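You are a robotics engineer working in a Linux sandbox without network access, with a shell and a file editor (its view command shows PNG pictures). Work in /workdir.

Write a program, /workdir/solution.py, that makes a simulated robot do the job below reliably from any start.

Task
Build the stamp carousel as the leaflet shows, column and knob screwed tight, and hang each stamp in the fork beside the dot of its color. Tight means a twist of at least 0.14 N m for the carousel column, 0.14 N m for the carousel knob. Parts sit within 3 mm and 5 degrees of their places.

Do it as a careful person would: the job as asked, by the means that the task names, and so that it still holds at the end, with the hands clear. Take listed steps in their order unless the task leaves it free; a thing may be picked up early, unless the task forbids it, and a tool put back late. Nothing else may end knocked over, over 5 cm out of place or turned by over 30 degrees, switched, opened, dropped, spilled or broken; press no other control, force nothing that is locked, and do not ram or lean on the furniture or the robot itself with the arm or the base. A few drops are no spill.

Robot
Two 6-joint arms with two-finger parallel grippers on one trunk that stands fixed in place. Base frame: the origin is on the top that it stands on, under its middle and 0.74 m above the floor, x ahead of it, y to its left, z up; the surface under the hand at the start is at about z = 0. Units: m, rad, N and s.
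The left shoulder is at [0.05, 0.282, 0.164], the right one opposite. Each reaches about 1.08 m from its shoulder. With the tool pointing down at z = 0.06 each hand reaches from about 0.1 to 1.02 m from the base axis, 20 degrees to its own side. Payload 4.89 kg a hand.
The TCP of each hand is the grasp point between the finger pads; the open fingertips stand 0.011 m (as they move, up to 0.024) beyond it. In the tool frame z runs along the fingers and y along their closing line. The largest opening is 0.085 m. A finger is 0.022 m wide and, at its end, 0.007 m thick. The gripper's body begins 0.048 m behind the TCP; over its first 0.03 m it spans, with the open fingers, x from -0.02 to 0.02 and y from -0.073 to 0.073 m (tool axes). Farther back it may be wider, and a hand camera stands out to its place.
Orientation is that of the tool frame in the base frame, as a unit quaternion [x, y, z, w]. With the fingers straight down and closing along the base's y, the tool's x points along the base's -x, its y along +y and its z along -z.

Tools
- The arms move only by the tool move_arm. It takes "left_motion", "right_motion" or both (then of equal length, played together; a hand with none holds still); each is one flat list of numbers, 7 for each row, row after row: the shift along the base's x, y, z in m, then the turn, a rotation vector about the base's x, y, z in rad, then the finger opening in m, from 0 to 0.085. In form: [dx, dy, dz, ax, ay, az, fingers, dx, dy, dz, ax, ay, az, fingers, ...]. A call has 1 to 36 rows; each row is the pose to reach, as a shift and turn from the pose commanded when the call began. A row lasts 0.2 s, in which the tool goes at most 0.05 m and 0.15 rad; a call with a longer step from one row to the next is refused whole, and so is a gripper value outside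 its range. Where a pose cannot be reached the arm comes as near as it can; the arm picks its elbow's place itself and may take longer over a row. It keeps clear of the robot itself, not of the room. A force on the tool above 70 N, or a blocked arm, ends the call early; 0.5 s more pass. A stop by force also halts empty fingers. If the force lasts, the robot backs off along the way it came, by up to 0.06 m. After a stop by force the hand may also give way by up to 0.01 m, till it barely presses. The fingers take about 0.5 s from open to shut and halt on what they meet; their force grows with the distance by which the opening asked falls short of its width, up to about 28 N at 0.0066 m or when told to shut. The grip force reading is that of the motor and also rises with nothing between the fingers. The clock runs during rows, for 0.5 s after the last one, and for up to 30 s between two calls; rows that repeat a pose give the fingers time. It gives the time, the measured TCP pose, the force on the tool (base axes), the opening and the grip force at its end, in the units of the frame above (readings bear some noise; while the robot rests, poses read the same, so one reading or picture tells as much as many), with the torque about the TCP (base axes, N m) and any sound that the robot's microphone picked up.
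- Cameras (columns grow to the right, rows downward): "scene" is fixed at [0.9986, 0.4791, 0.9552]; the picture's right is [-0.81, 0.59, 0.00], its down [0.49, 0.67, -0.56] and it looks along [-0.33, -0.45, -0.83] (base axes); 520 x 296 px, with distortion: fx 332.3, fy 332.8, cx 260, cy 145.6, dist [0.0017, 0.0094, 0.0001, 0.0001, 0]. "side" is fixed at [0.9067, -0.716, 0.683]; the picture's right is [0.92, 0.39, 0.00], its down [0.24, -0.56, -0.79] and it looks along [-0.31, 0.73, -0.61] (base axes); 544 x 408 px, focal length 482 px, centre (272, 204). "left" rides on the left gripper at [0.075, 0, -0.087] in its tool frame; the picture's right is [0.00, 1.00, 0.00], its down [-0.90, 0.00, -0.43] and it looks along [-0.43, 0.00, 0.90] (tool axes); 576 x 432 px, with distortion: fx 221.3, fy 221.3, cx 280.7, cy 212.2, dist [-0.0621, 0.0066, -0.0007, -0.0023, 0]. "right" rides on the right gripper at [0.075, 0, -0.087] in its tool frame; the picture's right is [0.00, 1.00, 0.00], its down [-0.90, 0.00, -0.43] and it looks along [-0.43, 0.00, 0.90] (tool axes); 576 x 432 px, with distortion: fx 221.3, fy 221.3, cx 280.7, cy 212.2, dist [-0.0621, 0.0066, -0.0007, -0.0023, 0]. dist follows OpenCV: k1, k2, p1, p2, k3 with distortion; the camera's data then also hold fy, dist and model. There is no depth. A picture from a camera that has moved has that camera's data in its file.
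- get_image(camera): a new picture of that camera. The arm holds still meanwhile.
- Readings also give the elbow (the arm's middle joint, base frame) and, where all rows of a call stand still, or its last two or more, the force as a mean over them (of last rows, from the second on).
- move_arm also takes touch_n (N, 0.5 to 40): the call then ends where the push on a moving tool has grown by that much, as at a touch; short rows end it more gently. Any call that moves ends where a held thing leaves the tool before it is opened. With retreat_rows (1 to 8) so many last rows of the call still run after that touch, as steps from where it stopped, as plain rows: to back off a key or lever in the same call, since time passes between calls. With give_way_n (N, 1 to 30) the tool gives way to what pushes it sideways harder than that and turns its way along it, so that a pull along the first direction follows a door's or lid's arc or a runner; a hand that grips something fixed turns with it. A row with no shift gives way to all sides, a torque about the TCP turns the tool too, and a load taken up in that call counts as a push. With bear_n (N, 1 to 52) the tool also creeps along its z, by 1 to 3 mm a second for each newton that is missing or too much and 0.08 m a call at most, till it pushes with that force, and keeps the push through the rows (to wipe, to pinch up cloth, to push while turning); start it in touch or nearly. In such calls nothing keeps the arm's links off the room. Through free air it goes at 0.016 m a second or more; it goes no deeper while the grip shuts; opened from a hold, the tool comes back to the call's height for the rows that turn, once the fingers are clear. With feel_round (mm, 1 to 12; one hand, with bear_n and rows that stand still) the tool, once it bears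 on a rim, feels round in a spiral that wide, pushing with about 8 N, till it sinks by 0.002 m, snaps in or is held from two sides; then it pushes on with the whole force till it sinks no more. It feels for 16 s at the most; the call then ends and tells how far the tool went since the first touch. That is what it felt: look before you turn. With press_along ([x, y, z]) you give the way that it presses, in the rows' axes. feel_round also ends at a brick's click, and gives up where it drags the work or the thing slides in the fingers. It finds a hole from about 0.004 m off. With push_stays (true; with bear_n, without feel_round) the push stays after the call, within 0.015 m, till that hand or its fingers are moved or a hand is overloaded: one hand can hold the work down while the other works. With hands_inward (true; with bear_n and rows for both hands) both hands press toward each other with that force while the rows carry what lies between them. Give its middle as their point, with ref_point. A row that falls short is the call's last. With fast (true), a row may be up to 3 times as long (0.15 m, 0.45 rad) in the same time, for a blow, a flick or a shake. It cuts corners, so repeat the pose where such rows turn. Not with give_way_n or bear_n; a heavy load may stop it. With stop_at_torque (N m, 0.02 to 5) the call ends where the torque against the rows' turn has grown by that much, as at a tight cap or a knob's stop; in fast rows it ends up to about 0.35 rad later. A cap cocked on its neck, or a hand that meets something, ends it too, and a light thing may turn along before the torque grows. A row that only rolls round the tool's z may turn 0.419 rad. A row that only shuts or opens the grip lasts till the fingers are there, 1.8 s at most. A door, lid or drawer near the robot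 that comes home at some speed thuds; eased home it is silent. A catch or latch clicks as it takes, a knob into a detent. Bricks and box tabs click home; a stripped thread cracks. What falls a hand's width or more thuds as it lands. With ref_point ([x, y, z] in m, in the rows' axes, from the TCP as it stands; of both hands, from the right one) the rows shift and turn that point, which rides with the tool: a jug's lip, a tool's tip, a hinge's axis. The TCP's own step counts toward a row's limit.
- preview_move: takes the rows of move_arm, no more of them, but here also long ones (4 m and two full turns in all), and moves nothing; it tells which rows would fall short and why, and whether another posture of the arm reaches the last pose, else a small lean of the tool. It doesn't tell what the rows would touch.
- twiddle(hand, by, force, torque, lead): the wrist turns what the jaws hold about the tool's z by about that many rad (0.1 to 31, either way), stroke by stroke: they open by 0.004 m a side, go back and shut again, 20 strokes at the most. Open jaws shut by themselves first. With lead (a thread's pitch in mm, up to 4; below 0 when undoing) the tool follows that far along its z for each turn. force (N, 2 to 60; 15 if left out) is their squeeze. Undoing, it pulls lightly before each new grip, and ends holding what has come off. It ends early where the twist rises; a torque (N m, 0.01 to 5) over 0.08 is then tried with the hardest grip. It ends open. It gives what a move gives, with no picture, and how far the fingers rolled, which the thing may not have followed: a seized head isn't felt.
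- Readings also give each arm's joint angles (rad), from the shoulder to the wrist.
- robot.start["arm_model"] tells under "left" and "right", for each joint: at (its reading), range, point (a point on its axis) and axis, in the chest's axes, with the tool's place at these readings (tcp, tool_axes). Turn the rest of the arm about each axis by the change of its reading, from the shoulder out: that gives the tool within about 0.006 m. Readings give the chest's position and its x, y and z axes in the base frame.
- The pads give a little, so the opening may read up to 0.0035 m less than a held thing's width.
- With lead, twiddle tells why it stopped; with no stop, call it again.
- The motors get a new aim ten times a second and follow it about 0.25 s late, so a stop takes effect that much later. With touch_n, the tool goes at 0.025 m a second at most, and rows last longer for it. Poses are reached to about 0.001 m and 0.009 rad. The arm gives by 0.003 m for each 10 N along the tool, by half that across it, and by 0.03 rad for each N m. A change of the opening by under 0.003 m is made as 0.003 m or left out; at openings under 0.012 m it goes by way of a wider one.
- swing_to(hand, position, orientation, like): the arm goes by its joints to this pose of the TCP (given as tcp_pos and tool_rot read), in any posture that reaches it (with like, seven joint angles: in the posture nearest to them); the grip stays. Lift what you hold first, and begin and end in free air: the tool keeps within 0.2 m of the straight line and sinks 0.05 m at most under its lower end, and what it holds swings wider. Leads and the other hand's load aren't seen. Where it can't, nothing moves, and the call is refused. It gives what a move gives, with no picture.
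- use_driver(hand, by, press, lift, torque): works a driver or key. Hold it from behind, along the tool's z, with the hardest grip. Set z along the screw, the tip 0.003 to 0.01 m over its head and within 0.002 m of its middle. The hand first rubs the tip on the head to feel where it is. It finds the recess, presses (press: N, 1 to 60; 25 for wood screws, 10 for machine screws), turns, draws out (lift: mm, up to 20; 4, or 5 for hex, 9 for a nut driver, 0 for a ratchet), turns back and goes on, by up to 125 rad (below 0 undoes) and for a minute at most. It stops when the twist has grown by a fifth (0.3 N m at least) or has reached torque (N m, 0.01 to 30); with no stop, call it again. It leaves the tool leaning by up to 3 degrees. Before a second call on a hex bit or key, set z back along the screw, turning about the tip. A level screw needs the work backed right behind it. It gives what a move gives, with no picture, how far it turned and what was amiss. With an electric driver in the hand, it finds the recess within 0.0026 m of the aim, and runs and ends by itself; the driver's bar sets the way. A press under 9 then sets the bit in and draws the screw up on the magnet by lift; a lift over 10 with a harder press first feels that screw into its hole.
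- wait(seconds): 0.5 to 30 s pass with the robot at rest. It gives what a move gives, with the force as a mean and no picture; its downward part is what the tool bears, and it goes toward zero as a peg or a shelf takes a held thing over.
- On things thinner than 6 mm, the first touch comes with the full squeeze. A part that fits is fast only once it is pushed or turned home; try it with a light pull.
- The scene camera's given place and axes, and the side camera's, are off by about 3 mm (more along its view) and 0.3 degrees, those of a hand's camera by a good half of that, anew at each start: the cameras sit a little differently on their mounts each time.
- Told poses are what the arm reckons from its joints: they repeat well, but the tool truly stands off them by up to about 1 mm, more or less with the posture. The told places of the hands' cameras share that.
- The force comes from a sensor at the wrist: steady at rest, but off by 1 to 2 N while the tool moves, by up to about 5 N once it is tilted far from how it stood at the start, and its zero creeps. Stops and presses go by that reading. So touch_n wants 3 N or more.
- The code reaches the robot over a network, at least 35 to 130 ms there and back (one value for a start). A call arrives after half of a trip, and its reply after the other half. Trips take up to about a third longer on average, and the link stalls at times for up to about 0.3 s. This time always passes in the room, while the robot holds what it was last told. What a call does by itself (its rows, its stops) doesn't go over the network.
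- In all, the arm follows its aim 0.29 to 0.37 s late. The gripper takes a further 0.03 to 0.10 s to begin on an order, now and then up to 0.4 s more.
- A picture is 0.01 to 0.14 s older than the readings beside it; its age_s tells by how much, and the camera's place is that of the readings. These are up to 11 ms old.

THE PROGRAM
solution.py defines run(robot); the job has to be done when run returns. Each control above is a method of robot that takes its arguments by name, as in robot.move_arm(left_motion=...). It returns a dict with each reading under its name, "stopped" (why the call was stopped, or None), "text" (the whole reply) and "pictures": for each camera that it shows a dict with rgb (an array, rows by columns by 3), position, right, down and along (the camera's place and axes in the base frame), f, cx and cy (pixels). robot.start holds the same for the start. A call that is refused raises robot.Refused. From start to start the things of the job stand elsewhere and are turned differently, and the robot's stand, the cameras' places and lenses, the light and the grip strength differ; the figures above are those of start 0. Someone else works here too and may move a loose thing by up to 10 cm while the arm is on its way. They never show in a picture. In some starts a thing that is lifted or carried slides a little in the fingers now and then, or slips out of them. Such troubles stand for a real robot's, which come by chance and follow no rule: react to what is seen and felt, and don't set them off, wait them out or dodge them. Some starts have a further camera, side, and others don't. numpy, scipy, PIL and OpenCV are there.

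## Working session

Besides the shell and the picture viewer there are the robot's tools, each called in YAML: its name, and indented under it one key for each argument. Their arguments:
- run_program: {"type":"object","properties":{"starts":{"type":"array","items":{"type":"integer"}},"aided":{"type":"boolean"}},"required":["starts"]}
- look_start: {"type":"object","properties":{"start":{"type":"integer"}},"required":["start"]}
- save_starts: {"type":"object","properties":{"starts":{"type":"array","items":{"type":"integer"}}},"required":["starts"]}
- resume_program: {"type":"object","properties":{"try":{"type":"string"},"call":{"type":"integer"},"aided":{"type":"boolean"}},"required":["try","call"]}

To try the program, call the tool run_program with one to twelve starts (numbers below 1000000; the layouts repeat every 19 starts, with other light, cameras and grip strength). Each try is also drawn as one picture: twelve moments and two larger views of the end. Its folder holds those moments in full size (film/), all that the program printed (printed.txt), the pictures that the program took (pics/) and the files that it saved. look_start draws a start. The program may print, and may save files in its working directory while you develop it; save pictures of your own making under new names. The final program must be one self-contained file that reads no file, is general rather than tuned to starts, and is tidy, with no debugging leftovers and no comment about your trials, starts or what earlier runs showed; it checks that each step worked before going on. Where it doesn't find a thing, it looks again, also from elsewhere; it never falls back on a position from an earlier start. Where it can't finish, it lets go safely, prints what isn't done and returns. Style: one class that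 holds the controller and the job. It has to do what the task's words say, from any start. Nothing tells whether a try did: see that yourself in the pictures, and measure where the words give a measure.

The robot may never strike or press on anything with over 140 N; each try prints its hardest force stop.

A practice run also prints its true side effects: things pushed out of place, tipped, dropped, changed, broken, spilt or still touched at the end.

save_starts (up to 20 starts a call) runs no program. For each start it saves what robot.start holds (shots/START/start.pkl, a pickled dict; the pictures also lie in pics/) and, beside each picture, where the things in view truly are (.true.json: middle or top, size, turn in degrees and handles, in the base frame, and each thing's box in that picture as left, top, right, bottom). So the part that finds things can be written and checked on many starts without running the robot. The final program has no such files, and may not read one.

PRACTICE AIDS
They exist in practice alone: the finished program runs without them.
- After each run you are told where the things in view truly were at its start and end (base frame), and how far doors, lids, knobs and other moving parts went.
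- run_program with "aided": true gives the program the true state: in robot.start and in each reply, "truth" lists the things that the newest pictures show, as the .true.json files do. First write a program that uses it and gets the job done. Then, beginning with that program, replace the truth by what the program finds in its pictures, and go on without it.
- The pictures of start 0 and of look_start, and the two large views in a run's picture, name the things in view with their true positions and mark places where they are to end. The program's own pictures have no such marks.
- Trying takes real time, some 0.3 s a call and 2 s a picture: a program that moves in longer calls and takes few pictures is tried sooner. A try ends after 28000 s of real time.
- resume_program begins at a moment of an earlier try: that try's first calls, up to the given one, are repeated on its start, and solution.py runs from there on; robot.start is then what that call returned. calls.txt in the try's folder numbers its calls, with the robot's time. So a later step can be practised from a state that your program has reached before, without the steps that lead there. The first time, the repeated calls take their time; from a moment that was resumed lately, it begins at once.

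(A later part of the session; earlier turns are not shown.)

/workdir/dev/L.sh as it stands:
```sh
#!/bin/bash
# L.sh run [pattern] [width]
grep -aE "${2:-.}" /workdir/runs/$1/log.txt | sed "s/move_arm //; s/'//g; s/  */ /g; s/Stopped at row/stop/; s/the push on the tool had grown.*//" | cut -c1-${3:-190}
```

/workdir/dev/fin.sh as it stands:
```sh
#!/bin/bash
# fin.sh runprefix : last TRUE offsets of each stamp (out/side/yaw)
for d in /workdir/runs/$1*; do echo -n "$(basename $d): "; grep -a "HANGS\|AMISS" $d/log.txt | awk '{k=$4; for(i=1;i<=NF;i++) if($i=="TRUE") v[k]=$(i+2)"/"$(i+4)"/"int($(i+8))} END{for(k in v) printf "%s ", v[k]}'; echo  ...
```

View /workdir/runs/033_start118/film.png

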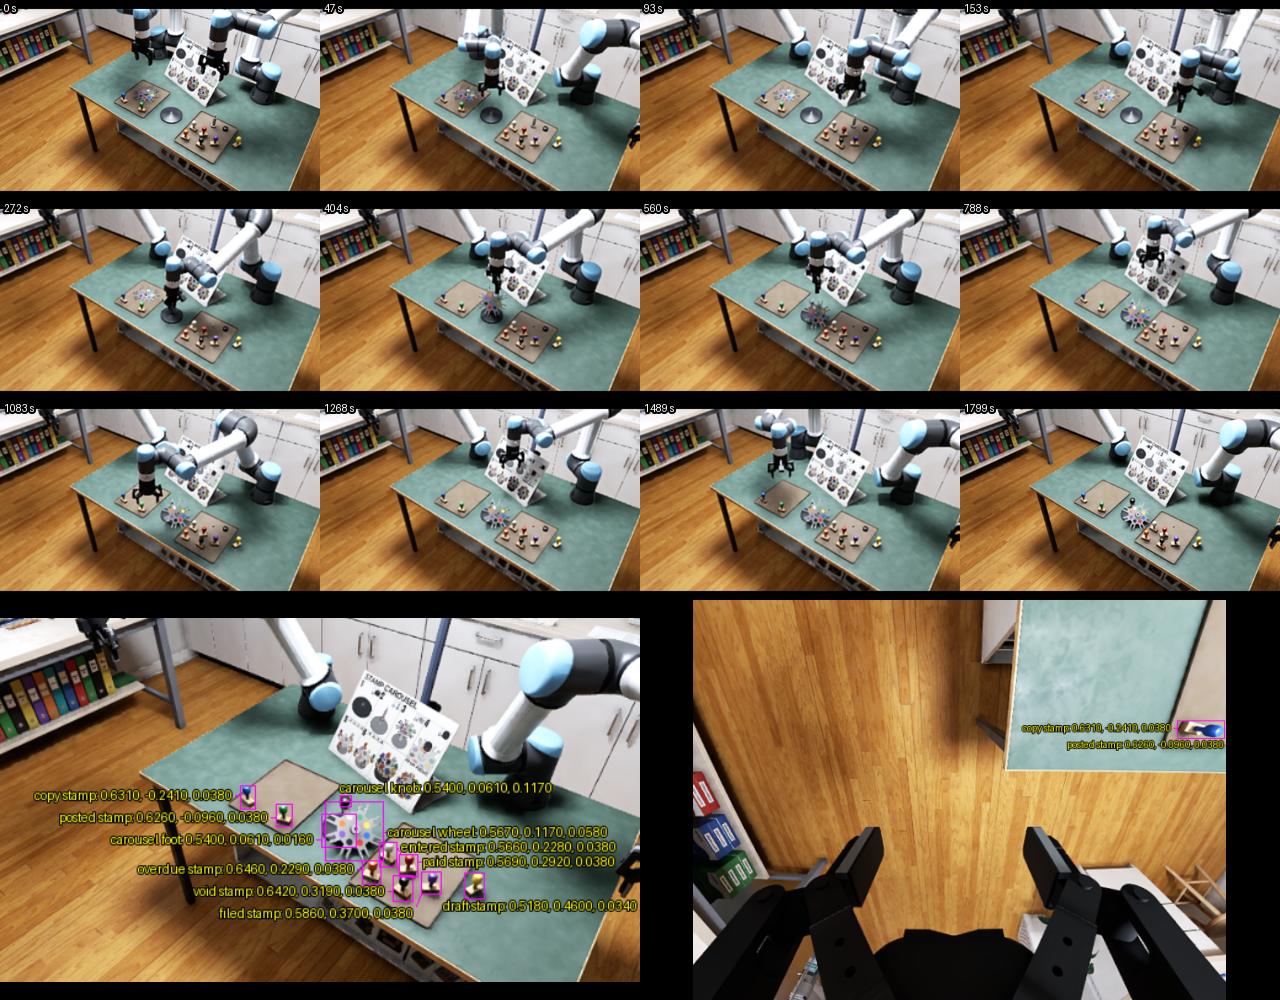

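```bash
cd /workdir; sed -n '1,130p;178,$p' src/30_motion.py; cat src/45_leaflet.py src/90_tail.py build.sh
```

```text
    # ------------------------------------------------------------------ the arms and the room round them

    @staticmethod
    def fingertip(opening):
        """How far the fingertips stand beyond the TCP."""
        return np.sqrt(0.0575 ** 2 - (opening / 2 - 0.0055) ** 2) - 0.033

    @staticmethod
    def tool_poses(stances):
        stances = np.asarray(stances, float)
        flat = stances.reshape(-1, 6)
        poses = np.tile(np.eye(4), (len(flat), 1, 1))
        poses[:, :3, :3] = Rotation.from_euler("ZYX", flat[:, 3:]).as_matrix() * (-1, 1, -1)
        poses[:, :3, 3] = flat[:, :3]
        return poses.reshape(stances.shape[:-1] + (4, 4))

    def stances(self, hand, tools):
        """Tool poses as stances, with the yaw wound as the wrist's roll has to take it."""
        flat = np.reshape(tools, (-1, 4, 4))
        angles = Rotation.from_matrix(flat[:, :3, :3] * (-1, 1, -1)).as_euler("ZYX")
        wound = self.arm(hand, flat).wound
        angles[:, 0] = wound + self.wrap(angles[:, 0] - wound)
        return np.c_[flat[:, :3, 3], angles].reshape(np.shape(tools)[:-2] + (6,))

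    def raised(self, poses, height):
        return self.pose(height * UP) @ poses

    def tool(self, hand):
        return self.pose(self.state[hand + "_tcp_pos"], Rotation.from_quat(self.state[hand + "_tool_rot"]).as_rotvec())

    def opening(self, hand):
        return float(np.clip(self.state[hand + "_opening"], 0, WIDE_OPEN))

    @staticmethod
    def shoulder(hand):
        return np.array(SHOULDER) * (1, 1 if hand == "left" else -1, 1)

    def arm(self, hand, tools):
        """Inverse kinematics, elbow up: spheres along the links, and whether each pose is in reach."""
        side = 1 if hand == "right" else -1
        shoulder = self.shoulder(hand)
        along = tools[:, :3, 2]
        wrist = tools[:, :3, 3] - 0.242 * along
        span = np.linalg.norm((wrist - shoulder)[:, :2], axis=1)
        swing = self.bearing(wrist - shoulder) - side * np.arcsin(0.134 / np.maximum(span, 0.134))
        ahead = self.heading(swing)
        inward = side * np.cross(UP, ahead)
        pitch_axis = side * self.unit(np.cross(along, inward))
        middle_wrist = wrist - 0.1 * pitch_axis
        first_wrist = middle_wrist - 0.127 * inward
        forward, height = ((first_wrist - shoulder) * ahead).sum(1), first_wrist[:, 2] - shoulder[2]
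        stretch = np.hypot(forward, height)
        lift = np.arctan2(height, forward) + np.arccos(np.clip((0.425 ** 2 - 0.392 ** 2 + stretch ** 2) / (0.85 * stretch), -1, 1))
        elbow = shoulder + 0.425 * (np.cos(lift)[:, None] * ahead + np.sin(lift)[:, None] * UP)
        roll = np.arctan2(-(tools[:, :3, 1] * pitch_axis).sum(1), -(tools[:, :3, 0] * pitch_axis).sum(1))
        root, top, upper = shoulder + 0.138 * inward, elbow + 0.138 * inward, (elbow - shoulder) / 0.425
        rims = [end + 0.05 * inward + 0.04 * (np.cos(angle) * ahead + np.sin(angle) * UP) for end in (root, top) for angle in np.arange(8) * 45 * DEG]
        links = (*((point, point, 0.03, 1) for point in rims), (shoulder + 0.038 * inward, shoulder + 0.158 * inward, 0.06, 4),
                 (root, top, 0.046, 20), (root + 0.04 * upper, root + 0.075 * upper, 0.062, 2), (top - 0.075 * upper, top - 0.04 * upper, 0.064, 2),
                 (top, top - 0.046 * inward, 0.075, 3), (top, elbow, 0.06, 3), (elbow, first_wrist, 0.047, 10),
                 (first_wrist - 0.03 * inward, middle_wrist, 0.05, 4), (middle_wrist - 0.04 * pitch_axis, wrist, 0.05, 4),
                 (wrist - 0.04 * along, wrist + 0.08 * along, 0.05, 4))
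        return SimpleNamespace(
            centres=np.concatenate([np.linspace(a, b, count, axis=1) for a, b, _, count in links], 1),
            radii=np.concatenate([np.full(count, radius) for _, _, radius, count in links]), wound=swing + roll,
            in_reach=(span > 0.17) & (stretch > 0.15) & (stretch < 0.79) & (lift < 170 * DEG) & (abs(roll) < 2.97))

    def hand_spheres(self, opening):
        """Rows of (x, y, z, radius) in the tool frame: the finger pads, their links, the palm and the camera."""
        inner, tip = opening / 2, self.fingertip(opening)
        pads = [(sx * x, sy * (inner + y), tip - back, radius) for sx in (-1, 1) for sy in (-1, 1)
                for x, y, back, radius in ((0.007, 0.004, 0.004, 0.005), (0.005, 0.005, 0.016, 0.008), (0.005, 0.007, 0.03, 0.009))]
        links = [(0, sy * y, z, radius) for sy in (-1, 1)
                 for y, z, radius in ((inner + 0.01, tip - 0.045, 0.017), (inner + 0.022, tip - 0.054, 0.018), (0.045, -0.072, 0.026))]
        body = [(0, 0, -0.08, 0.036), (0, 0, -0.115, 0.046), (0.075, 0, -0.098, 0.034), (0.045, 0, -0.125, 0.03), (-0.042, 0, -0.093, 0.028)]
        return np.array(pads + links + body)

    def spheres(self, hand, tools, opening):
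        """Spheres that cover an arm and its hand at each of these poses, from the shoulder out."""
        arm, hand_rows = self.arm(hand, tools), self.hand_spheres(opening)[::-1]
        centres = np.einsum("nij,kj->nki", tools[:, :3, :3], hand_rows[:, :3]) + tools[:, None, :3, 3]
        return np.concatenate([arm.centres, centres], 1), np.r_[arm.radii, hand_rows[:, 3]], arm.in_reach

    @staticmethod
    def apart(centres, radii, other_centres, other_radii):
        """The least gap between two sets of spheres, pose by pose."""
        squares = (centres ** 2).sum(-1)[:, :, None] + (other_centres ** 2).sum(-1)[:, None] - 2 * centres @ other_centres.swapaxes(1, 2)
        return (np.sqrt(np.maximum(squares, 0)) - radii[:, None] - other_radii).min((1, 2))

    def between_arms(self, hand, tools, others):
        """The gap between an arm, at each of these tool poses, and the other arm at all of those."""
        centres, radii, _ = self.spheres(HANDS[hand == "left"], others, WIDE_OPEN)
        return self.apart(*self.spheres(hand, tools, WIDE_OPEN)[:2], centres.reshape(1, -1, 3), np.tile(radii, len(others)))

    def clearance(self, hand, tools, opening, ignore=()):
        """The gap, up to 0.04 m, that an arm and its load leave at each pose, also to where it was held up before; -1 out of reach."""
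        flat = np.reshape(tools, (-1, 4, 4))
        centres, radii, in_reach = self.spheres(hand, flat, opening)
        upper_arm, forearm, wrist_and_hand, all_but_pads = slice(44), slice(47, None), slice(64, None), slice(-12)
        stand = self.distances("stand", np.eye(4), centres[:, forearm].reshape(-1, 3)).reshape(len(flat), -1) - radii[forearm]
        beside = np.linalg.norm((centres - self.shoulder(HANDS[hand == "left"]))[..., :2], axis=-1) - radii - 0.19
        gaps = np.min([
            np.minimum((centres[..., 2] - radii)[:, all_but_pads].min(1) - TRAY_FLOOR, 0.04), stand.min(1), beside.min(1),
            self.apart(centres[:, upper_arm], radii[upper_arm], centres[:, wrist_and_hand], radii[wrist_and_hand]) - 0.025], 0)
        for snag in self.snags[hand]:
            gaps = np.minimum(gaps, self.astray(flat, snag) - 0.03)
        if hand == self.holder:
            load = self.apply(self.grip, self.shapes[self.things[self.held].kind].hull)
            centres = np.concatenate([centres, np.einsum("nij,kj->nki", flat[:, :3, :3], load) + flat[:, None, :3, 3]], 1)
            radii = np.r_[radii, np.full(len(load), 0.002)]
        for name, thing in self.things.items():
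            if name == self.held or name in ignore:
                continue
            shape = self.shapes[thing.kind]
            local = (centres - thing.pose[:3, 3]) @ thing.pose[:3, :3] - shape.middle
            which, sphere = np.nonzero((abs(local) - shape.extent).max(-1) < radii + 0.04)
            if len(which):
                berth = radii[sphere] + self.leaflet_berth * (thing.kind == "leaflet") * (sphere < wrist_and_hand.start)
                np.minimum.at(gaps, which, self.distances(thing.kind, thing.pose, centres[which, sphere]) - berth)
        return np.where(in_reach, gaps, -1).reshape(np.shape(tools)[:-2])

    # ------------------------------------------------------------------ moving

    @staticmethod
    def steps(start, goal, step, turn):
        """Evenly spaced stances after a start, up to a goal."""
        count = max(np.linalg.norm((goal - start)[:3]) / step, abs(goal - start)[3:].sum() / turn, 1)
        return np.linspace(start, goal, int(np.ceil(count)) + 1)[1:]

    def route(self, hand, goal, opening, alone=False):
        """The corners of a short and roomy way to a pose, or None; if `alone`, as if the other arm were away."""
        start, end = self.stances(hand, [self.tool(hand), goal])
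        least = np.clip(self.clearance(hand, np.array([self.tool(hand), goal]), opening).min() - 0.003, -0.03, 0.004)
        corners = [stance + np.r_[rise * UP, 0, 0, 0] for rise in (0, 0.04, 0.08, 0.13, 0.2) for stance in (start, end)]
        shoulder = self.shoulder(hand)[:2]
        for share, inward, height in itertools.product((0, 0.5, 1), (0, 0.25, 0.45, -0.2), (0.24, 0.4)):
            between = start + share * (end - start)
            corners.append(np.r_[between[:2] + inward * (shoulder - between[:2]), height, np.clip(between[3], -2, 2), 0, 0])
        corners = np.array(corners)
        spans = abs(corners[:, None] - corners)
        costs = np.linalg.norm(spans[..., :3], axis=-1) + 0.1 * spans[..., 3:].sum(-1) + 0.05
        blocked = 2 + np.flatnonzero(self.clearance(hand, self.tool_poses(corners[2:]), opening) <= least)
        costs[blocked], checked = np.inf, set()
        while True:
            _, before = dijkstra(costs, indices=0, return_predecessors=True)
            way = [1]
            while way[0] > 0:
                way.insert(0, before[way[0]])
            if way[0] < 0:
                return None
            fresh = set(zip(way, way[1:])) - checked
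            if not fresh:
                return self.tool_poses(corners[way[1:]])
            for a, b in fresh:
                costs[a, b] += self.leg_cost(hand, corners[a], corners[b], opening, least, alone)
            checked |= fresh

    def follow(self, hand, goal, opening):
        """Takes a hand through free air to a pose, and tells whether it got there. Empty fingers then take the opening."""
        opening = self.opening(hand) if hand == self.holder else opening
        corners = self.route(hand, goal, max(self.opening(hand), opening))
        if corners is None:
            return False
        for corner in corners:
            if not self.glide(hand, corner, 0.03 if hand == self.holder else 0.04):
                self.snags[hand].append(self.tool(hand))
                return False
        if hand != self.holder and abs(self.opening(hand) - opening) > 0.003:
            self.set_fingers(hand, opening)
        return True

    def park(self, hand, others):
        """Takes a hand to where it is out of the way of the other one, which is to pass these tool poses."""
        side = 1 if hand == "left" else -1
        tools = self.tool_poses([(*(self.shoulder(hand) * (1, 1, 0) + reach * self.heading(side * angle * DEG) + height * UP), 0, 0, 0)
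                                 for angle in range(-45, 31, 5) for reach in (0.3, 0.4, 0.5, 0.6, 0.7) for height in (0.36, 0.55)])
        distance = np.minimum(self.between_arms(hand, tools, others), 0.2)
        merit = distance + 0.05 * side * tools[:, 1, 3] - 0.2 * tools[:, 2, 3] + 30 * np.minimum(self.clearance(hand, tools, WIDE_OPEN), 0.012)
        if any(self.follow(hand, tool, WIDE_OPEN) for tool in tools[np.argsort(-merit)[:8]]):
            self.parked.add(hand)

    def make_way(self, hand, goal):
        """Has the other hand parked, well clear of this one's way to a pose and on down."""
        other = HANDS[hand == "left"]
        corners = self.route(hand, goal, self.opening(hand), alone=True)
        if corners is None:
            return
        corners = self.stances(hand, [self.tool(hand), *corners, self.raised(goal, -0.1)])
        way = self.tool_poses(np.vstack([corners[0], *(self.steps(a, b, 0.1, 1) for a, b in zip(corners, corners[1:]))]))
        if other not in self.parked or self.between_arms(other, self.tool(other)[None], way)[0] < 0.04:
            self.park(other, way)
        self.parked.discard(hand)

    def travel(self, hand, goal, opening=WIDE_OPEN):
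        self.make_way(hand, goal)
        if not self.follow(hand, goal, opening):
            raise RuntimeError(f"the {hand} hand doesn't get through")

    def set_fingers(self, hand, opening):
        self.fingers[hand] = opening
        self.command(hand, np.zeros((3, 6)))

    # ------------------------------------------------------------------ the leaflet, which may stand in the arms' way

    def locate_leaflet(self):
        middle = self.middle("leaflet")
        views = self.look_round(self.nearest_hand(middle), middle, 90 * DEG, 2, 0.45)
        self.lost.add("leaflet")
        self.track("leaflet", [self.photograph("scene"), *views])
        self.lost.remove("leaflet")

    def with_leaflet_at(self, place, method, *arguments):
        """What a method would give if the leaflet stood at this pose."""
        leaflet = self.things["leaflet"]
        before, leaflet.pose = leaflet.pose, place
        result = method(*arguments)
        leaflet.pose = before
        return result

    def access(self):
        """The room, summed over the parts, that the leaflet leaves an arm between the carousel and straight above each."""
        foot, others = self.middle("foot"), set(self.things) - {"leaflet"}
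        ends = [*(self.middle(name) for name in (*SEATS, *FORKS)), *(foot + 0.1 * self.heading(np.arange(4) * 90 * DEG))]
        tools = self.tool_poses([[[(*point, yaw, 0, 0) for yaw in (-1, 1)] for point in np.linspace(end + 0.02 * UP, foot + 0.2 * UP, 6)] for end in ends])
        return np.max([self.clearance(hand, tools, 0.04, others).max(2).min(1) for hand in HANDS], 0).clip(-0.05, 0.012).sum()

    def leaflet_places(self):
        """Free poses for the leaflet, a little way from how it was found: first those that leave the arms most room."""
        if self.leaflet_home is None:
            return []
        changes = itertools.product((np.zeros(3), *0.025 * self.heading(np.arange(4) * 90 * DEG)), (0, -10, 10, -20, 20))
        places = [self.leaflet_home @ self.pose(shift, turn * DEG * UP) for shift, turn in changes]
        others = [("stand", np.eye(4)), *((thing.kind, thing.pose) for thing in self.things.values() if thing.kind != "leaflet")]
        places = [place for place in places
                  if min(self.distances(*other, self.apply(place, self.shapes["leaflet"].hull)).min() for other in others) > 0.008]
        return sorted(places, key=lambda place: 0.1 * np.dot(self.mismatch(place, self.leaflet_home), (1, 0.1)) - self.with_leaflet_at(place, self.access))

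    def clear_the_way(self):
        """Turns the leaflet a little aside where it keeps the hands from coming straight down on the parts."""
        if "leaflet" in self.lost:
            self.locate_leaflet()
        for place in self.leaflet_places()[:1]:
            if self.leaflet_shifts < 3 and self.with_leaflet_at(place, self.access) > self.access() + 0.012:
                self.shift_leaflet(place)

    def shift_leaflet(self, place):
        """Takes the leaflet by the faces of its top edge, and draws it over the table to a pose."""
        self.leaflet_shifts += 1
        self.locate_leaflet()
        leaflet, opening = self.things["leaflet"], 0.03
        stances = np.array(list(itertools.product(np.arange(-3, 4) * 0.04, [0], [0], (0, np.pi), np.arange(-2, 3) * 25 * DEG, [0])))
        top = self.pose(*LEAFLET_TOP)
        pinches, above = (top @ self.raised(self.tool_poses(stances), height) for height in (0, 0.06))
        gaps = np.min([[self.with_leaflet_at(pose, self.clearance, hand, pose @ tools, opening) for hand in HANDS]
                       for pose in (leaflet.pose, place) for tools in (above, pinches)], 0)
        which, index = np.unravel_index(np.argmax(gaps - 0.03 * abs(stances[:, 0]) - 0.001 * abs(stances[:, 4])), gaps.shape)
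        hand, other = HANDS[which], HANDS[1 - which]
        self.things["leaflet's place"] = SimpleNamespace(kind="leaflet", pose=place)
        self.park(other, np.array([self.tool(hand), leaflet.pose @ above[index], place @ above[index]]))
        del self.things["leaflet's place"]
        self.travel(hand, leaflet.pose @ above[index], opening)
        if self.creep(hand, leaflet.pose @ pinches[index], touch=3):
            self.set_fingers(hand, 0)
            if self.opening(hand) < 0.008:
                self.creep(hand, place @ pinches[index], 0.002, 8)
            drawn = self.tool(hand) @ np.linalg.inv(pinches[index])
            leaflet.pose = self.pose((*drawn[:2, 3], 0), self.bearing(drawn[:3, 0]) * UP)
            self.set_fingers(hand, opening)
        self.creep(hand, leaflet.pose @ above[index])
        self.locate_leaflet()
        distance, angle = self.mismatch(leaflet.pose, place)
        if distance > 0.012 or angle > 4 * DEG:
            raise RuntimeError("the leaflet didn't go along")


def run(robot):
    CarouselJob(robot).work()
#!/bin/bash
# build.sh [dev files...] : without arguments builds the final program
cd /workdir
if [ $# -eq 0 ]; then cat src/[0-9]*.py > solution.py; else cat src/[0-8]*.py "$@" > solution.py; fi
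python -m py_compile solution.py && wc -l solution.py
```

```bash
cd /workdir; ./build.sh dev/hooks.py; nproc
```

```text
1742 solution.py
2
```

run_program:
  starts: [133,134,135,136,137,138,139,140,141,142]
  aided: true

```text
start 133: the program ran to its end; ended at 1327 s after 468 calls; force stops 0; side effects: none; picture: runs/035_start133/film.png
truly, at the start (base frame, m): carousel foot middle [0.512, 0.052, 0.016], turned 146.0 degrees; carousel wheel middle [0.496, -0.25, 0.012], turned 109.0 degrees; paid stamp middle [0.57, 0.32, 0.038], turned -28.0 degrees; copy stamp middle [0.63, -0.321, 0.038], turned 77.0 degrees; draft stamp middle [0.632, 0.391, 0.038], turned 131.0 degrees; posted stamp middle [0.632, -0.176, 0.038], turned 104.0 degrees; entered stamp middle [0.568, 0.223, 0.038], turned 86.0 degrees; overdue stamp middle [0.648, 0.226, 0.038], turned 102.0 degrees; filed stamp middle [0.585, 0.463, 0.034], turned -16.0 degrees; void stamp middle [0.645, 0.3, 0.038], turned 94.0 degrees; carousel column middle [0.456, 0.303, 0.014], turned -145.0 degrees; carousel knob middle [0.46, 0.382, 0.014], turned 87.0 degrees; wheel tray middle [0.531, -0.25, 0.006], turned 89.0 degrees; stamp tray middle [0.55, 0.297, 0.007], turned 92.0 degrees
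truly, at the end (base frame, m): carousel foot middle [0.509, 0.053, 0.016], turned 144.0 degrees; carousel wheel middle [0.509, 0.053, 0.098], turned 112.0 degrees; paid stamp middle [0.57, 0.078, 0.087], turned 112.0 degrees; copy stamp middle [0.535, 0.114, 0.087], turned 157.0 degrees; draft stamp middle [0.484, 0.114, 0.087], turned -158.0 degrees; posted stamp middle [0.447, 0.079, 0.087], turned -113.0 degrees; entered stamp middle [0.449, 0.028, 0.087], turned -69.0 degrees; overdue stamp middle [0.484, -0.007, 0.087], turned -23.0 degrees; filed stamp middle [0.534, -0.007, 0.087], turned 23.0 degrees; void stamp middle [0.57, 0.028, 0.087], turned 67.0 degrees; carousel column middle [0.509, 0.053, 0.068], turned 69.0 degrees; carousel knob middle [0.509, 0.053, 0.117], turned 95.0 degrees
The carousel is built and all stamps hang in their forks.

start 134: the program ran to its end; ended at 1294 s after 472 calls; force stops 0; side effects: none; picture: runs/035_start134/film.png
truly, at the start (base frame, m): carousel foot middle [0.469, 0.036, 0.016], turned 50.0 degrees; carousel wheel middle [0.517, -0.206, 0.012], turned 111.0 degrees; paid stamp middle [0.56, 0.303, 0.038], turned 100.0 degrees; copy stamp middle [0.653, -0.275, 0.038], turned 79.0 degrees; draft stamp middle [0.637, 0.382, 0.038], turned 97.0 degrees; posted stamp middle [0.652, -0.13, 0.038], turned 106.0 degrees; entered stamp middle [0.564, 0.228, 0.038], turned 87.0 degrees; overdue stamp middle [0.644, 0.232, 0.038], turned 103.0 degrees; filed stamp middle [0.588, 0.382, 0.038], turned 122.0 degrees; void stamp middle [0.625, 0.299, 0.038], turned -76.0 degrees; carousel column middle [0.456, 0.273, 0.014], turned -71.0 degrees; carousel knob middle [0.501, 0.366, 0.014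], turned -65.0 degrees; stamp tray middle [0.545, 0.303, 0.007], turned 93.0 degrees; wheel tray middle [0.552, -0.206, 0.006], turned 91.0 degrees; carousel leaflet middle [0.21, -0.036, 0.133], turned 102.0 degrees
truly, at the end (base frame, m): carousel foot middle [0.467, 0.04, 0.016], turned 1.0 degrees; carousel wheel middle [0.467, 0.039, 0.098], turned 106.0 degrees; paid stamp middle [0.53, 0.058, 0.087], turned 106.0 degrees; copy stamp middle [0.499, 0.098, 0.087], turned 150.0 degrees; draft stamp middle [0.449, 0.103, 0.087], turned -164.0 degrees; posted stamp middle [0.409, 0.071, 0.087], turned -118.0 degrees; entered stamp middle [0.403, 0.02, 0.087], turned -74.0 degrees; overdue stamp middle [0.435, -0.019, 0.087], turned -32.0 degrees; filed stamp middle [0.486, -0.024, 0.087], turned 17.0 degrees; void stamp middle [0.525, 0.008, 0.087], turned 61.0 degrees; carousel column middle [0.467, 0.04, 0.068], turned -86.0 degrees; carousel knob middle [0.467, 0.04, 0.117], turned -70.0 degrees
The carousel is built and all stamps hang in their forks.

start 135: the program ran to its end; ended at 1355 s after 483 calls; force stops 0; side effects: none; picture: runs/035_start135/film.png
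truly, at the start (base frame, m): carousel foot middle [0.478, 0.022, 0.016], turned 19.0 degrees; carousel wheel middle [0.439, -0.246, 0.012], turned 122.0 degrees; paid stamp middle [0.515, 0.255, 0.038], turned 101.0 degrees; copy stamp middle [0.586, -0.288, 0.038], turned 90.0 degrees; draft stamp middle [0.59, 0.423, 0.034], turned 8.0 degrees; posted stamp middle [0.557, -0.146, 0.038], turned 117.0 degrees; entered stamp middle [0.52, 0.18, 0.038], turned 88.0 degrees; overdue stamp middle [0.599, 0.186, 0.038], turned 104.0 degrees; filed stamp middle [0.47, 0.287, 0.038], turned -89.0 degrees; void stamp middle [0.594, 0.261, 0.038], turned 96.0 degrees; carousel column middle [0.425, 0.249, 0.052], turned 94.0 degrees; carousel knob middle [0.427, 0.347, 0.014], turned -144.0 degrees; wheel tray middle [0.474, -0.239, 0.006], turned 102.0 degrees; stamp tray middle [0.5, 0.254, 0.007], turned 94.0 degrees; carousel leaflet middle [0.191, -0.034, 0.133], turned 89.0 degrees
truly, at the end (base frame, m): carousel foot middle [0.474, 0.024, 0.016], turned 9.0 degrees; carousel wheel middle [0.474, 0.024, 0.098], turned -179.0 degrees; paid stamp middle [0.473, 0.09, 0.087], turned -179.0 degrees; copy stamp middle [0.426, 0.069, 0.087], turned -134.0 degrees; draft stamp middle [0.408, 0.022, 0.087], turned -88.0 degrees; posted stamp middle [0.428, -0.024, 0.087], turned -44.0 degrees; entered stamp middle [0.476, -0.043, 0.087], turned 1.0 degrees; overdue stamp middle [0.521, -0.021, 0.087], turned 46.0 degrees; filed stamp middle [0.54, 0.026, 0.087], turned 91.0 degrees; void stamp middle [0.519, 0.071, 0.087], turned 137.0 degrees; carousel column middle [0.474, 0.024, 0.068], turned 86.0 degrees; carousel knob middle [0.474, 0.024, 0.117], turned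 176.0 degrees; wheel tray middle [0.474, -0.239, 0.006], turned 102.0 degrees
The carousel is built and all stamps hang in their forks.

start 136: the program ran to its end; ended at 4418 s after 1620 calls; force stops 0; side effects: none; picture: runs/035_start136/film.png
truly, at the start (base frame, m): carousel foot middle [0.519, 0.061, 0.016], turned -179.0 degrees; carousel wheel middle [0.515, -0.209, 0.012], turned 114.0 degrees; paid stamp middle [0.565, 0.3, 0.038], turned 97.0 degrees; copy stamp middle [0.654, -0.27, 0.038], turned 82.0 degrees; draft stamp middle [0.643, 0.348, 0.038], turned -17.0 degrees; posted stamp middle [0.644, -0.125, 0.038], turned 109.0 degrees; entered stamp middle [0.565, 0.225, 0.038], turned 84.0 degrees; overdue stamp middle [0.645, 0.225, 0.038], turned 100.0 degrees; filed stamp middle [0.477, 0.468, 0.034], turned 115.0 degrees; void stamp middle [0.621, 0.292, 0.038], turned -17.0 degrees; carousel column middle [0.452, 0.318, 0.017], turned -171.0 degrees; carousel knob middle [0.498, 0.376, 0.014], turned -134.0 degrees; stamp tray middle [0.55, 0.3, 0.007], turned 90.0 degrees; wheel tray middle [0.549, -0.207, 0.006], turned 94.0 degrees; carousel leaflet middle [0.192, 0.058, 0.133], turned 85.0 degrees
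truly, at the end (base frame, m): carousel foot middle [0.513, 0.061, 0.016], turned 174.0 degrees; carousel wheel middle [0.512, 0.061, 0.098], turned -176.0 degrees; paid stamp middle [0.508, 0.127, 0.087], turned -176.0 degrees; copy stamp middle [0.462, 0.105, 0.087], turned -131.0 degrees; draft stamp middle [0.446, 0.057, 0.087], turned -87.0 degrees; posted stamp middle [0.469, 0.012, 0.087], turned -41.0 degrees; entered stamp middle [0.517, -0.005, 0.087], turned 4.0 degrees; overdue stamp middle [0.511, -0.066, 0.018], turned 161.0 degrees; filed stamp middle [0.579, 0.066, 0.087], turned 94.0 degrees; void stamp middle [0.589, 0.287, 0.038], turned 7.0 degrees; carousel column middle [0.513, 0.061, 0.068], turned -10.0 degrees; carousel knob middle [0.513, 0.061, 0.117], turned -123.0 degrees
Setback: the purple stamp slipped out of the fingers.
Setback: the orange stamp slipped out of the fingers.
Setback: the orange stamp can't be taken.
Setback: the orange stamp can't be taken.
Setback: the orange stamp can't be taken.
Setback: the orange stamp can't be taken.
Setback: the orange stamp can't be taken.
Setback: the orange stamp can't be taken.
Not done: hanging the orange stamp, hanging the black stamp, the last check.

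start 137: the program ran to its end; ended at 1238 s after 438 calls; force stops 0; side effects: none; picture: runs/035_start137/film.png
truly, at the start (base frame, m): carousel foot middle [0.546, 0.061, 0.016], turned 80.0 degrees; carousel wheel middle [0.493, -0.175, 0.012], turned 112.0 degrees; paid stamp middle [0.568, 0.289, 0.038], turned 133.0 degrees; copy stamp middle [0.631, -0.241, 0.038], turned 80.0 degrees; draft stamp middle [0.518, 0.46, 0.034], turned 157.0 degrees; posted stamp middle [0.626, -0.096, 0.038], turned 107.0 degrees; entered stamp middle [0.565, 0.225, 0.038], turned 84.0 degrees; overdue stamp middle [0.645, 0.225, 0.038], turned 100.0 degrees; filed stamp middle [0.586, 0.366, 0.038], turned 126.0 degrees; void stamp middle [0.641, 0.315, 0.038], turned -97.0 degrees; carousel column middle [0.475, 0.3, 0.052], turned 90.0 degrees; carousel knob middle [0.455, 0.363, 0.014], turned -22.0 degrees; wheel tray middle [0.528, -0.174, 0.006], turned 92.0 degrees; stamp tray middle [0.55, 0.3, 0.007], turned 90.0 degrees; carousel leaflet middle [0.211, 0.007, 0.133], turned 74.0 degrees
truly, at the end (base frame, m): carousel foot middle [0.539, 0.062, 0.016], turned 74.0 degrees; carousel wheel middle [0.539, 0.062, 0.098], turned 108.0 degrees; paid stamp middle [0.603, 0.083, 0.087], turned 108.0 degrees; copy stamp middle [0.569, 0.121, 0.087], turned 151.0 degrees; draft stamp middle [0.518, 0.126, 0.087], turned -162.0 degrees; posted stamp middle [0.48, 0.091, 0.087], turned -117.0 degrees; entered stamp middle [0.476, 0.04, 0.087], turned -72.0 degrees; overdue stamp middle [0.51, 0.002, 0.087], turned -27.0 degrees; filed stamp middle [0.56, -0.002, 0.087], turned 19.0 degrees; void stamp middle [0.598, 0.032, 0.087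], turned 64.0 degrees; carousel column middle [0.539, 0.062, 0.068], turned 87.0 degrees; carousel knob middle [0.539, 0.062, 0.117], turned -21.0 degrees
The carousel is built and all stamps hang in their forks.

start 138: the program ran to its end; ended at 1381 s after 493 calls; force stops 0; side effects: none; picture: runs/035_start138/film.png
truly, at the start (base frame, m): carousel foot middle [0.542, 0.064, 0.016], turned -86.0 degrees; carousel wheel middle [0.506, -0.192, 0.012], turned 88.0 degrees; paid stamp middle [0.557, 0.29, 0.038], turned 94.0 degrees; copy stamp middle [0.605, -0.307, 0.038], turned 56.0 degrees; draft stamp middle [0.593, 0.37, 0.038], turned -7.0 degrees; posted stamp middle [0.659, -0.173, 0.038], turned 83.0 degrees; entered stamp middle [0.553, 0.215, 0.038], turned 81.0 degrees; overdue stamp middle [0.633, 0.211, 0.038], turned 97.0 degrees; filed stamp middle [0.529, 0.453, 0.034], turned 147.0 degrees; void stamp middle [0.625, 0.307, 0.038], turned 171.0 degrees; carousel column middle [0.502, 0.321, 0.014], turned 38.0 degrees; carousel knob middle [0.446, 0.461, 0.01], turned 165.0 degrees; stamp tray middle [0.542, 0.291, 0.007], turned 87.0 degrees; wheel tray middle [0.538, -0.205, 0.006], turned 68.0 degrees; carousel leaflet middle [0.21, 0.031, 0.133], turned 87.0 degrees
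truly, at the end (base frame, m): carousel foot middle [0.534, 0.06, 0.016], turned -93.0 degrees; carousel wheel middle [0.534, 0.061, 0.098], turned 93.0 degrees; paid stamp middle [0.6, 0.064, 0.087], turned 93.0 degrees; copy stamp middle [0.579, 0.11, 0.087], turned 138.0 degrees; draft stamp middle [0.53, 0.128, 0.087], turned -177.0 degrees; posted stamp middle [0.485, 0.104, 0.087], turned -129.0 degrees; entered stamp middle [0.467, 0.056, 0.087], turned -87.0 degrees; overdue stamp middle [0.489, 0.011, 0.087], turned -42.0 degrees; filed stamp middle [0.538, -0.006, 0.087], turned 3.0 degrees; void stamp middle [0.583, 0.017, 0.087], turned 48.0 degrees; carousel column middle [0.534, 0.06, 0.068], turned -3.0 degrees; carousel knob middle [0.534, 0.06, 0.117], turned 173.0 degrees
The carousel is built and all stamps hang in their forks.

start 139: the program ran to its end; ended at 1430 s after 517 calls; force stops 0; side effects: none; picture: runs/035_start139/film.png
truly, at the start (base frame, m): carousel foot middle [0.502, 0.06, 0.016], turned -119.0 degrees; carousel wheel middle [0.503, -0.237, 0.012], turned 131.0 degrees; paid stamp middle [0.545, 0.288, 0.038], turned 117.0 degrees; copy stamp middle [0.654, -0.255, 0.038], turned 99.0 degrees; draft stamp middle [0.645, 0.375, 0.038], turned 94.0 degrees; posted stamp middle [0.603, -0.119, 0.038], turned 126.0 degrees; entered stamp middle [0.565, 0.225, 0.038], turned 84.0 degrees; overdue stamp middle [0.645, 0.225, 0.038], turned 100.0 degrees; filed stamp middle [0.534, 0.466, 0.034], turned 96.0 degrees; void stamp middle [0.649, 0.288, 0.038], turned -95.0 degrees; carousel column middle [0.487, 0.294, 0.014], turned 105.0 degrees; carousel knob middle [0.455, 0.402, 0.014],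 turned 159.0 degrees; stamp tray middle [0.55, 0.3, 0.007], turned 90.0 degrees; wheel tray middle [0.536, -0.225, 0.006], turned 111.0 degrees
truly, at the end (base frame, m): carousel foot middle [0.501, 0.059, 0.016], turned -126.0 degrees; carousel wheel middle [0.501, 0.06, 0.098], turned 177.0 degrees; paid stamp middle [0.504, 0.126, 0.087], turned 177.0 degrees; copy stamp middle [0.457, 0.11, 0.087], turned -139.0 degrees; draft stamp middle [0.435, 0.063, 0.087], turned -94.0 degrees; posted stamp middle [0.45, 0.015, 0.087], turned -48.0 degrees; entered stamp middle [0.497, -0.007, 0.087], turned -3.0 degrees; overdue stamp middle [0.545, 0.01, 0.087], turned 41.0 degrees; filed stamp middle [0.567, 0.055, 0.087], turned 86.0 degrees; void stamp middle [0.549, 0.104, 0.087], turned 131.0 degrees; carousel column middle [0.501, 0.059, 0.068], turned -114.0 degrees; carousel knob middle [0.501, 0.059, 0.117], turned 154.0 degrees; stamp tray middle [0.55, 0.3, 0.007], turned 90.0 degrees
The carousel is built and all stamps hang in their forks.

start 140: the program ran to its end; ended at 1373 s after 518 calls; force stops 0; side effects: none; picture: runs/035_start140/film.png
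truly, at the start (base frame, m): carousel foot middle [0.544, 0.02, 0.016], turned -91.0 degrees; carousel wheel middle [0.474, -0.188, 0.012], turned 109.0 degrees; paid stamp middle [0.571, 0.29, 0.038], turned 98.0 degrees; copy stamp middle [0.607, -0.26, 0.038], turned 77.0 degrees; draft stamp middle [0.466, 0.466, 0.034], turned 158.0 degrees; posted stamp middle [0.61, -0.115, 0.038], turned 104.0 degrees; entered stamp middle [0.572, 0.215, 0.038], turned 85.0 degrees; overdue stamp middle [0.652, 0.217, 0.038], turned 101.0 degrees; filed stamp middle [0.569, 0.365, 0.038], turned 82.0 degrees; void stamp middle [0.617, 0.295, 0.038], turned 102.0 degrees; carousel column middle [0.506, 0.273, 0.014], turned -69.0 degrees; carousel knob middle [0.519, 0.377, 0.014], turned -17.0 degrees; stamp tray middle [0.556, 0.29, 0.007], turned 91.0 degrees; wheel tray middle [0.509, -0.188, 0.006], turned 89.0 degrees; carousel leaflet middle [0.214, 0.047, 0.133], turned 94.0 degrees
truly, at the end (base frame, m): carousel foot middle [0.541, 0.02, 0.016], turned -91.0 degrees; carousel wheel middle [0.541, 0.02, 0.098], turned 109.0 degrees; paid stamp middle [0.604, 0.041, 0.087], turned 108.0 degrees; copy stamp middle [0.571, 0.081, 0.087], turned 154.0 degrees; draft stamp middle [0.52, 0.083, 0.087], turned -161.0 degrees; posted stamp middle [0.481, 0.05, 0.087], turned -116.0 degrees; entered stamp middle [0.478, -0.001, 0.087], turned -71.0 degrees; overdue stamp middle [0.511, -0.039, 0.087], turned -25.0 degrees; filed stamp middle [0.562, -0.042, 0.087], turned 18.0 degrees; void stamp middle [0.601, -0.01, 0.087], turned 64.0 degrees; carousel column middle [0.541, 0.02, 0.069], turned 70.0 degrees; carousel knob middle [0.541, 0.02, 0.117], turned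 -7.0 degrees
The carousel is built and all stamps hang in their forks.

start 141: the program ran to its end; ended at 1217 s after 431 calls; force stops 0; side effects: none; picture: runs/035_start141/film.png
truly, at the start (base frame, m): carousel foot middle [0.498, 0.046, 0.016], turned 59.0 degrees; carousel wheel middle [0.502, -0.239, 0.012], turned 110.0 degrees; paid stamp middle [0.584, 0.305, 0.038], turned -179.0 degrees; copy stamp middle [0.637, -0.309, 0.038], turned 78.0 degrees; draft stamp middle [0.639, 0.463, 0.034], turned -115.0 degrees; posted stamp middle [0.637, -0.164, 0.038], turned 105.0 degrees; entered stamp middle [0.558, 0.218, 0.038], turned 83.0 degrees; overdue stamp middle [0.638, 0.217, 0.038], turned 99.0 degrees; filed stamp middle [0.548, 0.465, 0.034], turned -131.0 degrees; void stamp middle [0.64, 0.292, 0.038], turned 91.0 degrees; carousel column middle [0.47, 0.295, 0.052], turned 89.0 degrees; carousel knob middle [0.514, 0.344, 0.014], turned 5.0 degrees; stamp tray middle [0.545, 0.294, 0.007], turned 89.0 degrees; wheel tray middle [0.537, -0.239, 0.006], turned 90.0 degrees
truly, at the end (base frame, m): carousel foot middle [0.497, 0.048, 0.016], turned 58.0 degrees; carousel wheel middle [0.497, 0.048, 0.098], turned 116.0 degrees; paid stamp middle [0.557, 0.077, 0.087], turned 116.0 degrees; copy stamp middle [0.518, 0.11, 0.087], turned 161.0 degrees; draft stamp middle [0.467, 0.107, 0.087], turned -155.0 degrees; posted stamp middle [0.434, 0.07, 0.087], turned -109.0 degrees; entered stamp middle [0.437, 0.019, 0.087], turned -64.0 degrees; overdue stamp middle [0.476, -0.014, 0.087], turned -19.0 degrees; filed stamp middle [0.526, -0.012, 0.087], turned 26.0 degrees; void stamp middle [0.559, 0.026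, 0.087], turned 71.0 degrees; carousel column middle [0.497, 0.048, 0.068], turned 92.0 degrees; carousel knob middle [0.497, 0.048, 0.117], turned 11.0 degrees
The carousel is built and all stamps hang in their forks.

start 142: the program ran to its end; ended at 1423 s after 531 calls; force stops 0; side effects: none; picture: runs/035_start142/film.png
truly, at the start (base frame, m): carousel foot middle [0.458, -0.011, 0.016], turned -137.0 degrees; carousel wheel middle [0.491, -0.268, 0.012], turned 109.0 degrees; paid stamp middle [0.506, 0.236, 0.038], turned 97.0 degrees; copy stamp middle [0.624, -0.341, 0.038], turned 77.0 degrees; draft stamp middle [0.543, 0.401, 0.034], turned 163.0 degrees; posted stamp middle [0.628, -0.196, 0.038], turned 104.0 degrees; entered stamp middle [0.506, 0.161, 0.038], turned 84.0 degrees; overdue stamp middle [0.586, 0.161, 0.038], turned 100.0 degrees; filed stamp middle [0.506, 0.311, 0.038], turned 81.0 degrees; void stamp middle [0.574, 0.264, 0.038], turned -24.0 degrees; carousel column middle [0.427, 0.29, 0.014], turned 172.0 degrees; carousel knob middle [0.404, 0.401, 0.01], turned 149.0 degrees; wheel tray middle [0.526, -0.269, 0.006], turned 89.0 degrees; stamp tray middle [0.491, 0.236, 0.007], turned 90.0 degrees
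truly, at the end (base frame, m): carousel foot middle [0.455, -0.013, 0.016], turned -140.0 degrees; carousel wheel middle [0.454, -0.014, 0.098], turned 107.0 degrees; paid stamp middle [0.519, 0.006, 0.087], turned 107.0 degrees; copy stamp middle [0.486, 0.046, 0.087], turned 153.0 degrees; draft stamp middle [0.435, 0.05, 0.087], turned -163.0 degrees; posted stamp middle [0.396, 0.017, 0.087], turned -117.0 degrees; entered stamp middle [0.391, -0.033, 0.087], turned -72.0 degrees; overdue stamp middle [0.423, -0.074, 0.087], turned -27.0 degrees; filed stamp middle [0.475, -0.077, 0.087], turned 18.0 degrees; void stamp middle [0.514, -0.044, 0.087], turned 63.0 degrees; carousel column middle [0.455, -0.013, 0.068], turned 161.0 degrees; carousel knob middle [0.455, -0.013, 0.117], turned 149.0 degrees; stamp tray middle [0.491, 0.236, 0.007], turned 90.0 degrees
The carousel is built and all stamps hang in their forks.
```

```bash
cd /workdir; dev/fin.sh 035; dev/L.sh 035_start134 'stalls|twiddle' 170; dev/L.sh 035_start136 'STEP|SETBACK|SLID|held thing|take|took|MOVED|LOST|make_room|seek|track orange' 170 | sed -n '/STEP hang purple/,$p' | head -70
```

```text
035_start133: -1.0/0.4/0 -1.0/0.7/1 -0.1/0.3/0 -1.0/0.7/-1 -0.1/0.3/0 -0.1/0.8/0 1.2/0.3/0 0.3/-0.1/0  sb=0 [468 1327] END cpu 62
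035_start134: 0.2/0.1/-3 -0.2/0.9/1 -0.2/0.9/0 0.8/0.6/0 0.5/-0.3/0 -0.2/1.0/0 0.2/0.1/1 1.1/0.6/-1  sb=0 [472 1294] END cpu 61
035_start135: -0.9/0.3/0 0.0/0.8/0 0.0/-0.2/0 1.0/0.8/0 0.0/0.8/1 -0.9/0.3/1 0.5/0.3/0 -0.2/1.0/0  sb=0 [483 1355] END cpu 61
035_start136: 1.2/0.3/0 0.1/0.5/1 0.2/0.4/0 0.1/-0.6/-1 -0.8/-0.3/0 0.6/-0.4/0  sb=8 [1620 4418] END cpu 483
035_start137: 0.6/1.4/0 1.4/0.2/1 1.4/0.2/0 0.7/1.5/0 1.4/0.2/0 0.2/0.1/1 -0.3/0.9/0 0.2/0.1/-2  sb=0 [438 1238] END cpu 59
035_start138: 1.3/0.0/0 1.1/0.5/0 0.1/-0.5/0 1.2/1.5/0 1.1/0.5/0 -0.1/0.1/0 -0.8/0.8/3 0.5/-0.7/0  sb=0 [493 1381] END cpu 64
035_start139: 0.6/-0.8/-1 0.2/-1.5/-1 0.1/0.5/0 1.1/-0.5/0 0.1/0.5/-1 -0.9/0.6/-1 2.0/-0.7/0 0.6/-0.8/-1  sb=0 [517 1430] END cpu 69
035_start140: 0.2/-1.1/1 -0.5/-0.3/-1 0.4/-0.7/-1 0.4/-0.7/0 0.4/-0.7/0 1.1/-0.7/0 1.1/-0.7/0 2.0/-0.2/0  sb=0 [518 1372] END cpu 70
035_start141: -0.5/0.3/0 0.6/-0.2/0 0.6/-0.2/0 0.6/-0.2/0 0.2/1.1/-1 -0.2/-0.6/0 0.7/-0.3/0 -0.5/0.3/0  sb=0 [431 1217] END cpu 59
035_start142: 1.5/0.8/1 0.4/1.7/1 2.0/0.1/0 -0.2/-0.2/1 0.8/-0.5/0 1.1/1.7/1 -0.2/-0.1/1 2.0/-0.1/1  sb=0 [531 1423] END cpu 64
[107 317] twiddle l {hand: left, by: 18, force: 20, torque: 0.1, lead: 1.25} z=0.0814 F [-0.7 -0.2 -0.8] Mz 0.0 w 0.0248 | fingers rolled: 17.279 strokes: 7
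[108 359] twiddle l {hand: left, by: 18, force: 20, torque: 0.1, lead: 1.25} z=0.0788 F [-0.4 0.7 -0.4] Mz 0.02 w 0.0248 | the twist at the wrist rose to the torque asked
[116 379] stalls True 0.23 turned 14.0 open Mz 0.09 [(foot, 48.0), (column, -35.0), (knob, -65.0)]
[119 385] stalls False 0.21000000000000002 turned 15.9 open Mz 0.05 [(foot, 36.0), (column, -51.0), (knob, -65.0)]
[126 405] stalls False 0.23 turned 36.4 open Mz 0.09 [(foot, 7.0), (column, -80.0), (knob, -65.0)]
[133 422] stalls True 0.2 turned 0.5 open Mz 0.11 [(foot, 6.0), (column, -81.0), (knob, -65.0)]
[136 426] stalls True 0.18000000000000002 turned 0.3 open Mz 0.1 [(foot, 5.0), (column, -82.0), (knob, -65.0)]
[188 617] twiddle l {hand: left, by: 18, force: 20, torque: 0.1, lead: 1.05} z=0.1366 F [-0.5 -0.3 -0.3] Mz -0.01 w 0.0437 | fingers rolled: 17.994 strokes: 7
[189 682] twiddle l {hand: left, by: 18, force: 20, torque: 0.1, lead: 1.05} z=0.1347 F [ 0.3 0.4 -1.9] Mz 0.01 w 0.0437 | fingers rolled: 17.453 strokes: 7
[190 704] twiddle l {hand: left, by: 18, force: 20, torque: 0.1, lead: 1.05} z=0.1350 F [-0.1 0.6 -0.8] Mz -0.01 w 0.0428 | the twist at the wrist rose to the torque aske
[197 717] stalls True 0.23 turned 12.2 open Mz 0.01 [(foot, 2.0), (column, -85.0), (knob, -70.0)]
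[200 720] stalls True 0.21000000000000002 turned 0.3 open Mz 0.0 [(foot, 1.0), (column, -86.0), (knob, -70.0)]
[320 981] STEP hang purple
[325 992] take left purple [25. 0.] room 0.04
[332 1010] took True [0.76] 0.0239
[337 1020] SLID purple [-2.1 0.2 34.5] -> [ -1.2 0. 110.5] tilt 1 open 0.0
[337 1020] l {touch_n: 5} z=0.1455 F [ 1.9 -1. 0. ] Mz -0.02 w 0.0 | row 8: the held thing left the tool left 
[337 1020] SETBACK RuntimeError(the purple stamp slipped out of the fingers)
[344 1034] STEP hang purple
[355 1062] take left purple [-183. -15.] room 0.0075
[362 1081] took True [0.81] 0.0239
[378 1119] take right purple [0. 0.] room 0.04
[385 1137] took True [0.74] 0.0239
[403 1171] STEP hang blue
[408 1182] take right blue [-83. 0.] room 0.04
[414 1197] took True [0.69] 0.0239
[432 1236] STEP hang green
[437 1247] take right green [19. 0.] room 0.04
[444 1264] took True [0.7] 0.0239
[462 1302] STEP hang orange
[468 1320] track orange True 2 0.76 mv0.9 orange d=(-0.9,0.2,z0.0) yaw-0.1 tilt0.0/0
[468 1320] take left orange [10. 0.] room 0.0223
[475 1337] took True [0.79] 0.0239
[484 1352] SLID orange [-0.8 -0.2 35. ] -> [ -8.2 -99.3 110.8] tilt 79 open 0.0
[484 1352] l {touch_n: 4} z=0.1352 F [ 0.6 -0.6 -0.1] Mz -0.02 w 0.0 | row 9: the held thing left the tool left 
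[484 1352] SETBACK RuntimeError(the orange stamp slipped out of the fingers)
[491 1366] STEP hang orange
[496 1376] track orange False 2 0.24 [0.39 0.31] mv0.0 orange d=(61.1,74.0,83.4) yaw-112.8 tilt0.3/77
[496 1376] seek orange
[504 1392] track orange False 4 0.21 [0.39 0.26] mv0.0 orange d=(61.0,74.3,83.1) yaw-112.8 tilt0.6/77
[504 1392] track orange True 4 0.18 [0.69 0.27] mv128.4 orange d=(-1.9,-0.9,0.1) yaw179.6 tilt80.1/77
[511 1413] track orange True 2 0.71 [0.56 0.47] mv0.4 orange d=(-1.8,-1.3,-0.0) yaw179.7 tilt77.6/77
[517 1432] track orange True 2 0.68 mv1.8 orange d=(-0.1,-0.6,0.3) yaw179.8 tilt78.1/77
[517 1432] make_room orange
[523 1455] take left black [73. 0.] room 0.0369
[530 1473] took True [0.74] 0.0239
[543 1503] track orange True 2 0.67 mv0.7 orange d=(-0.6,-0.2,-0.1) yaw179.6 tilt78.8/77
[543 1503] make_room orange
[549 1525] take left black [90. 0.] room 0.0391
[556 1544] took True [0.71] 0.0239
[569 1573] track orange True 2 0.68 mv0.4 orange d=(-0.4,-0.4,0.2) yaw179.6 tilt79.1/77
[569 1573] make_room orange
[575 1596] take left black [90. 0.] room 0.0389
[582 1614] took True [0.72] 0.0239
[595 1644] track orange True 2 0.67 mv0.4 orange d=(-0.4,-0.3,-0.2) yaw179.8 tilt78.7/77
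[595 1644] make_room orange
[601 1667] take left black [90. 0.] room 0.0388
[608 1686] took True [0.71] 0.0239
[621 1716] track orange True 2 0.68 mv0.1 orange d=(-0.3,-0.3,-0.2) yaw179.8 tilt78.9/77
[621 1716] make_room orange
[627 1738] take left black [90. 0.] room 0.0388
[633 1751] took True [0.7] 0.0239
[646 1781] track orange True 2 0.68 mv0.6 orange d=(-0.4,-0.4,0.3) yaw179.7 tilt79.0/77
[646 1781] make_room orange
[652 1803] take left black [90. 0.] room 0.039
[659 1822] took True [0.7] 0.0239
[672 1851] track orange True 2 0.68 mv0.5 orange d=(-0.0,-0.6,0.1) yaw179.9 tilt78.9/77
[672 1851] make_room orange
[678 1873] take left black [90. 0.] room 0.0391
[685 1892] took True [0.73] 0.0239
[691 1904] SETBACK RuntimeError("the orange stamp cant be taken")
[698 1917] STEP hang orange
[704 1935] track orange True 2 0.68 mv0.3 orange d=(-0.3,-0.4,0.2) yaw179.7 tilt78.7/77
[704 1935] make_room orange
[710 1957] take left black [90. 0.] room 0.0386
[716 1970] took True [0.7] 0.0239
[729 2000] track orange True 2 0.68 mv0.1 orange d=(-0.3,-0.5,0.3) yaw179.6 tilt79.0/77
[729 2000] make_room orange
[735 2021] take left black [90. 0.] room 0.0389
[742 2040] took True [0.71] 0.0239
[755 2070] track orange True 2 0.68 mv0.2 orange d=(-0.2,-0.6,0.2) yaw179.9 tilt78.7/77
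[755 2070] make_room orange
```

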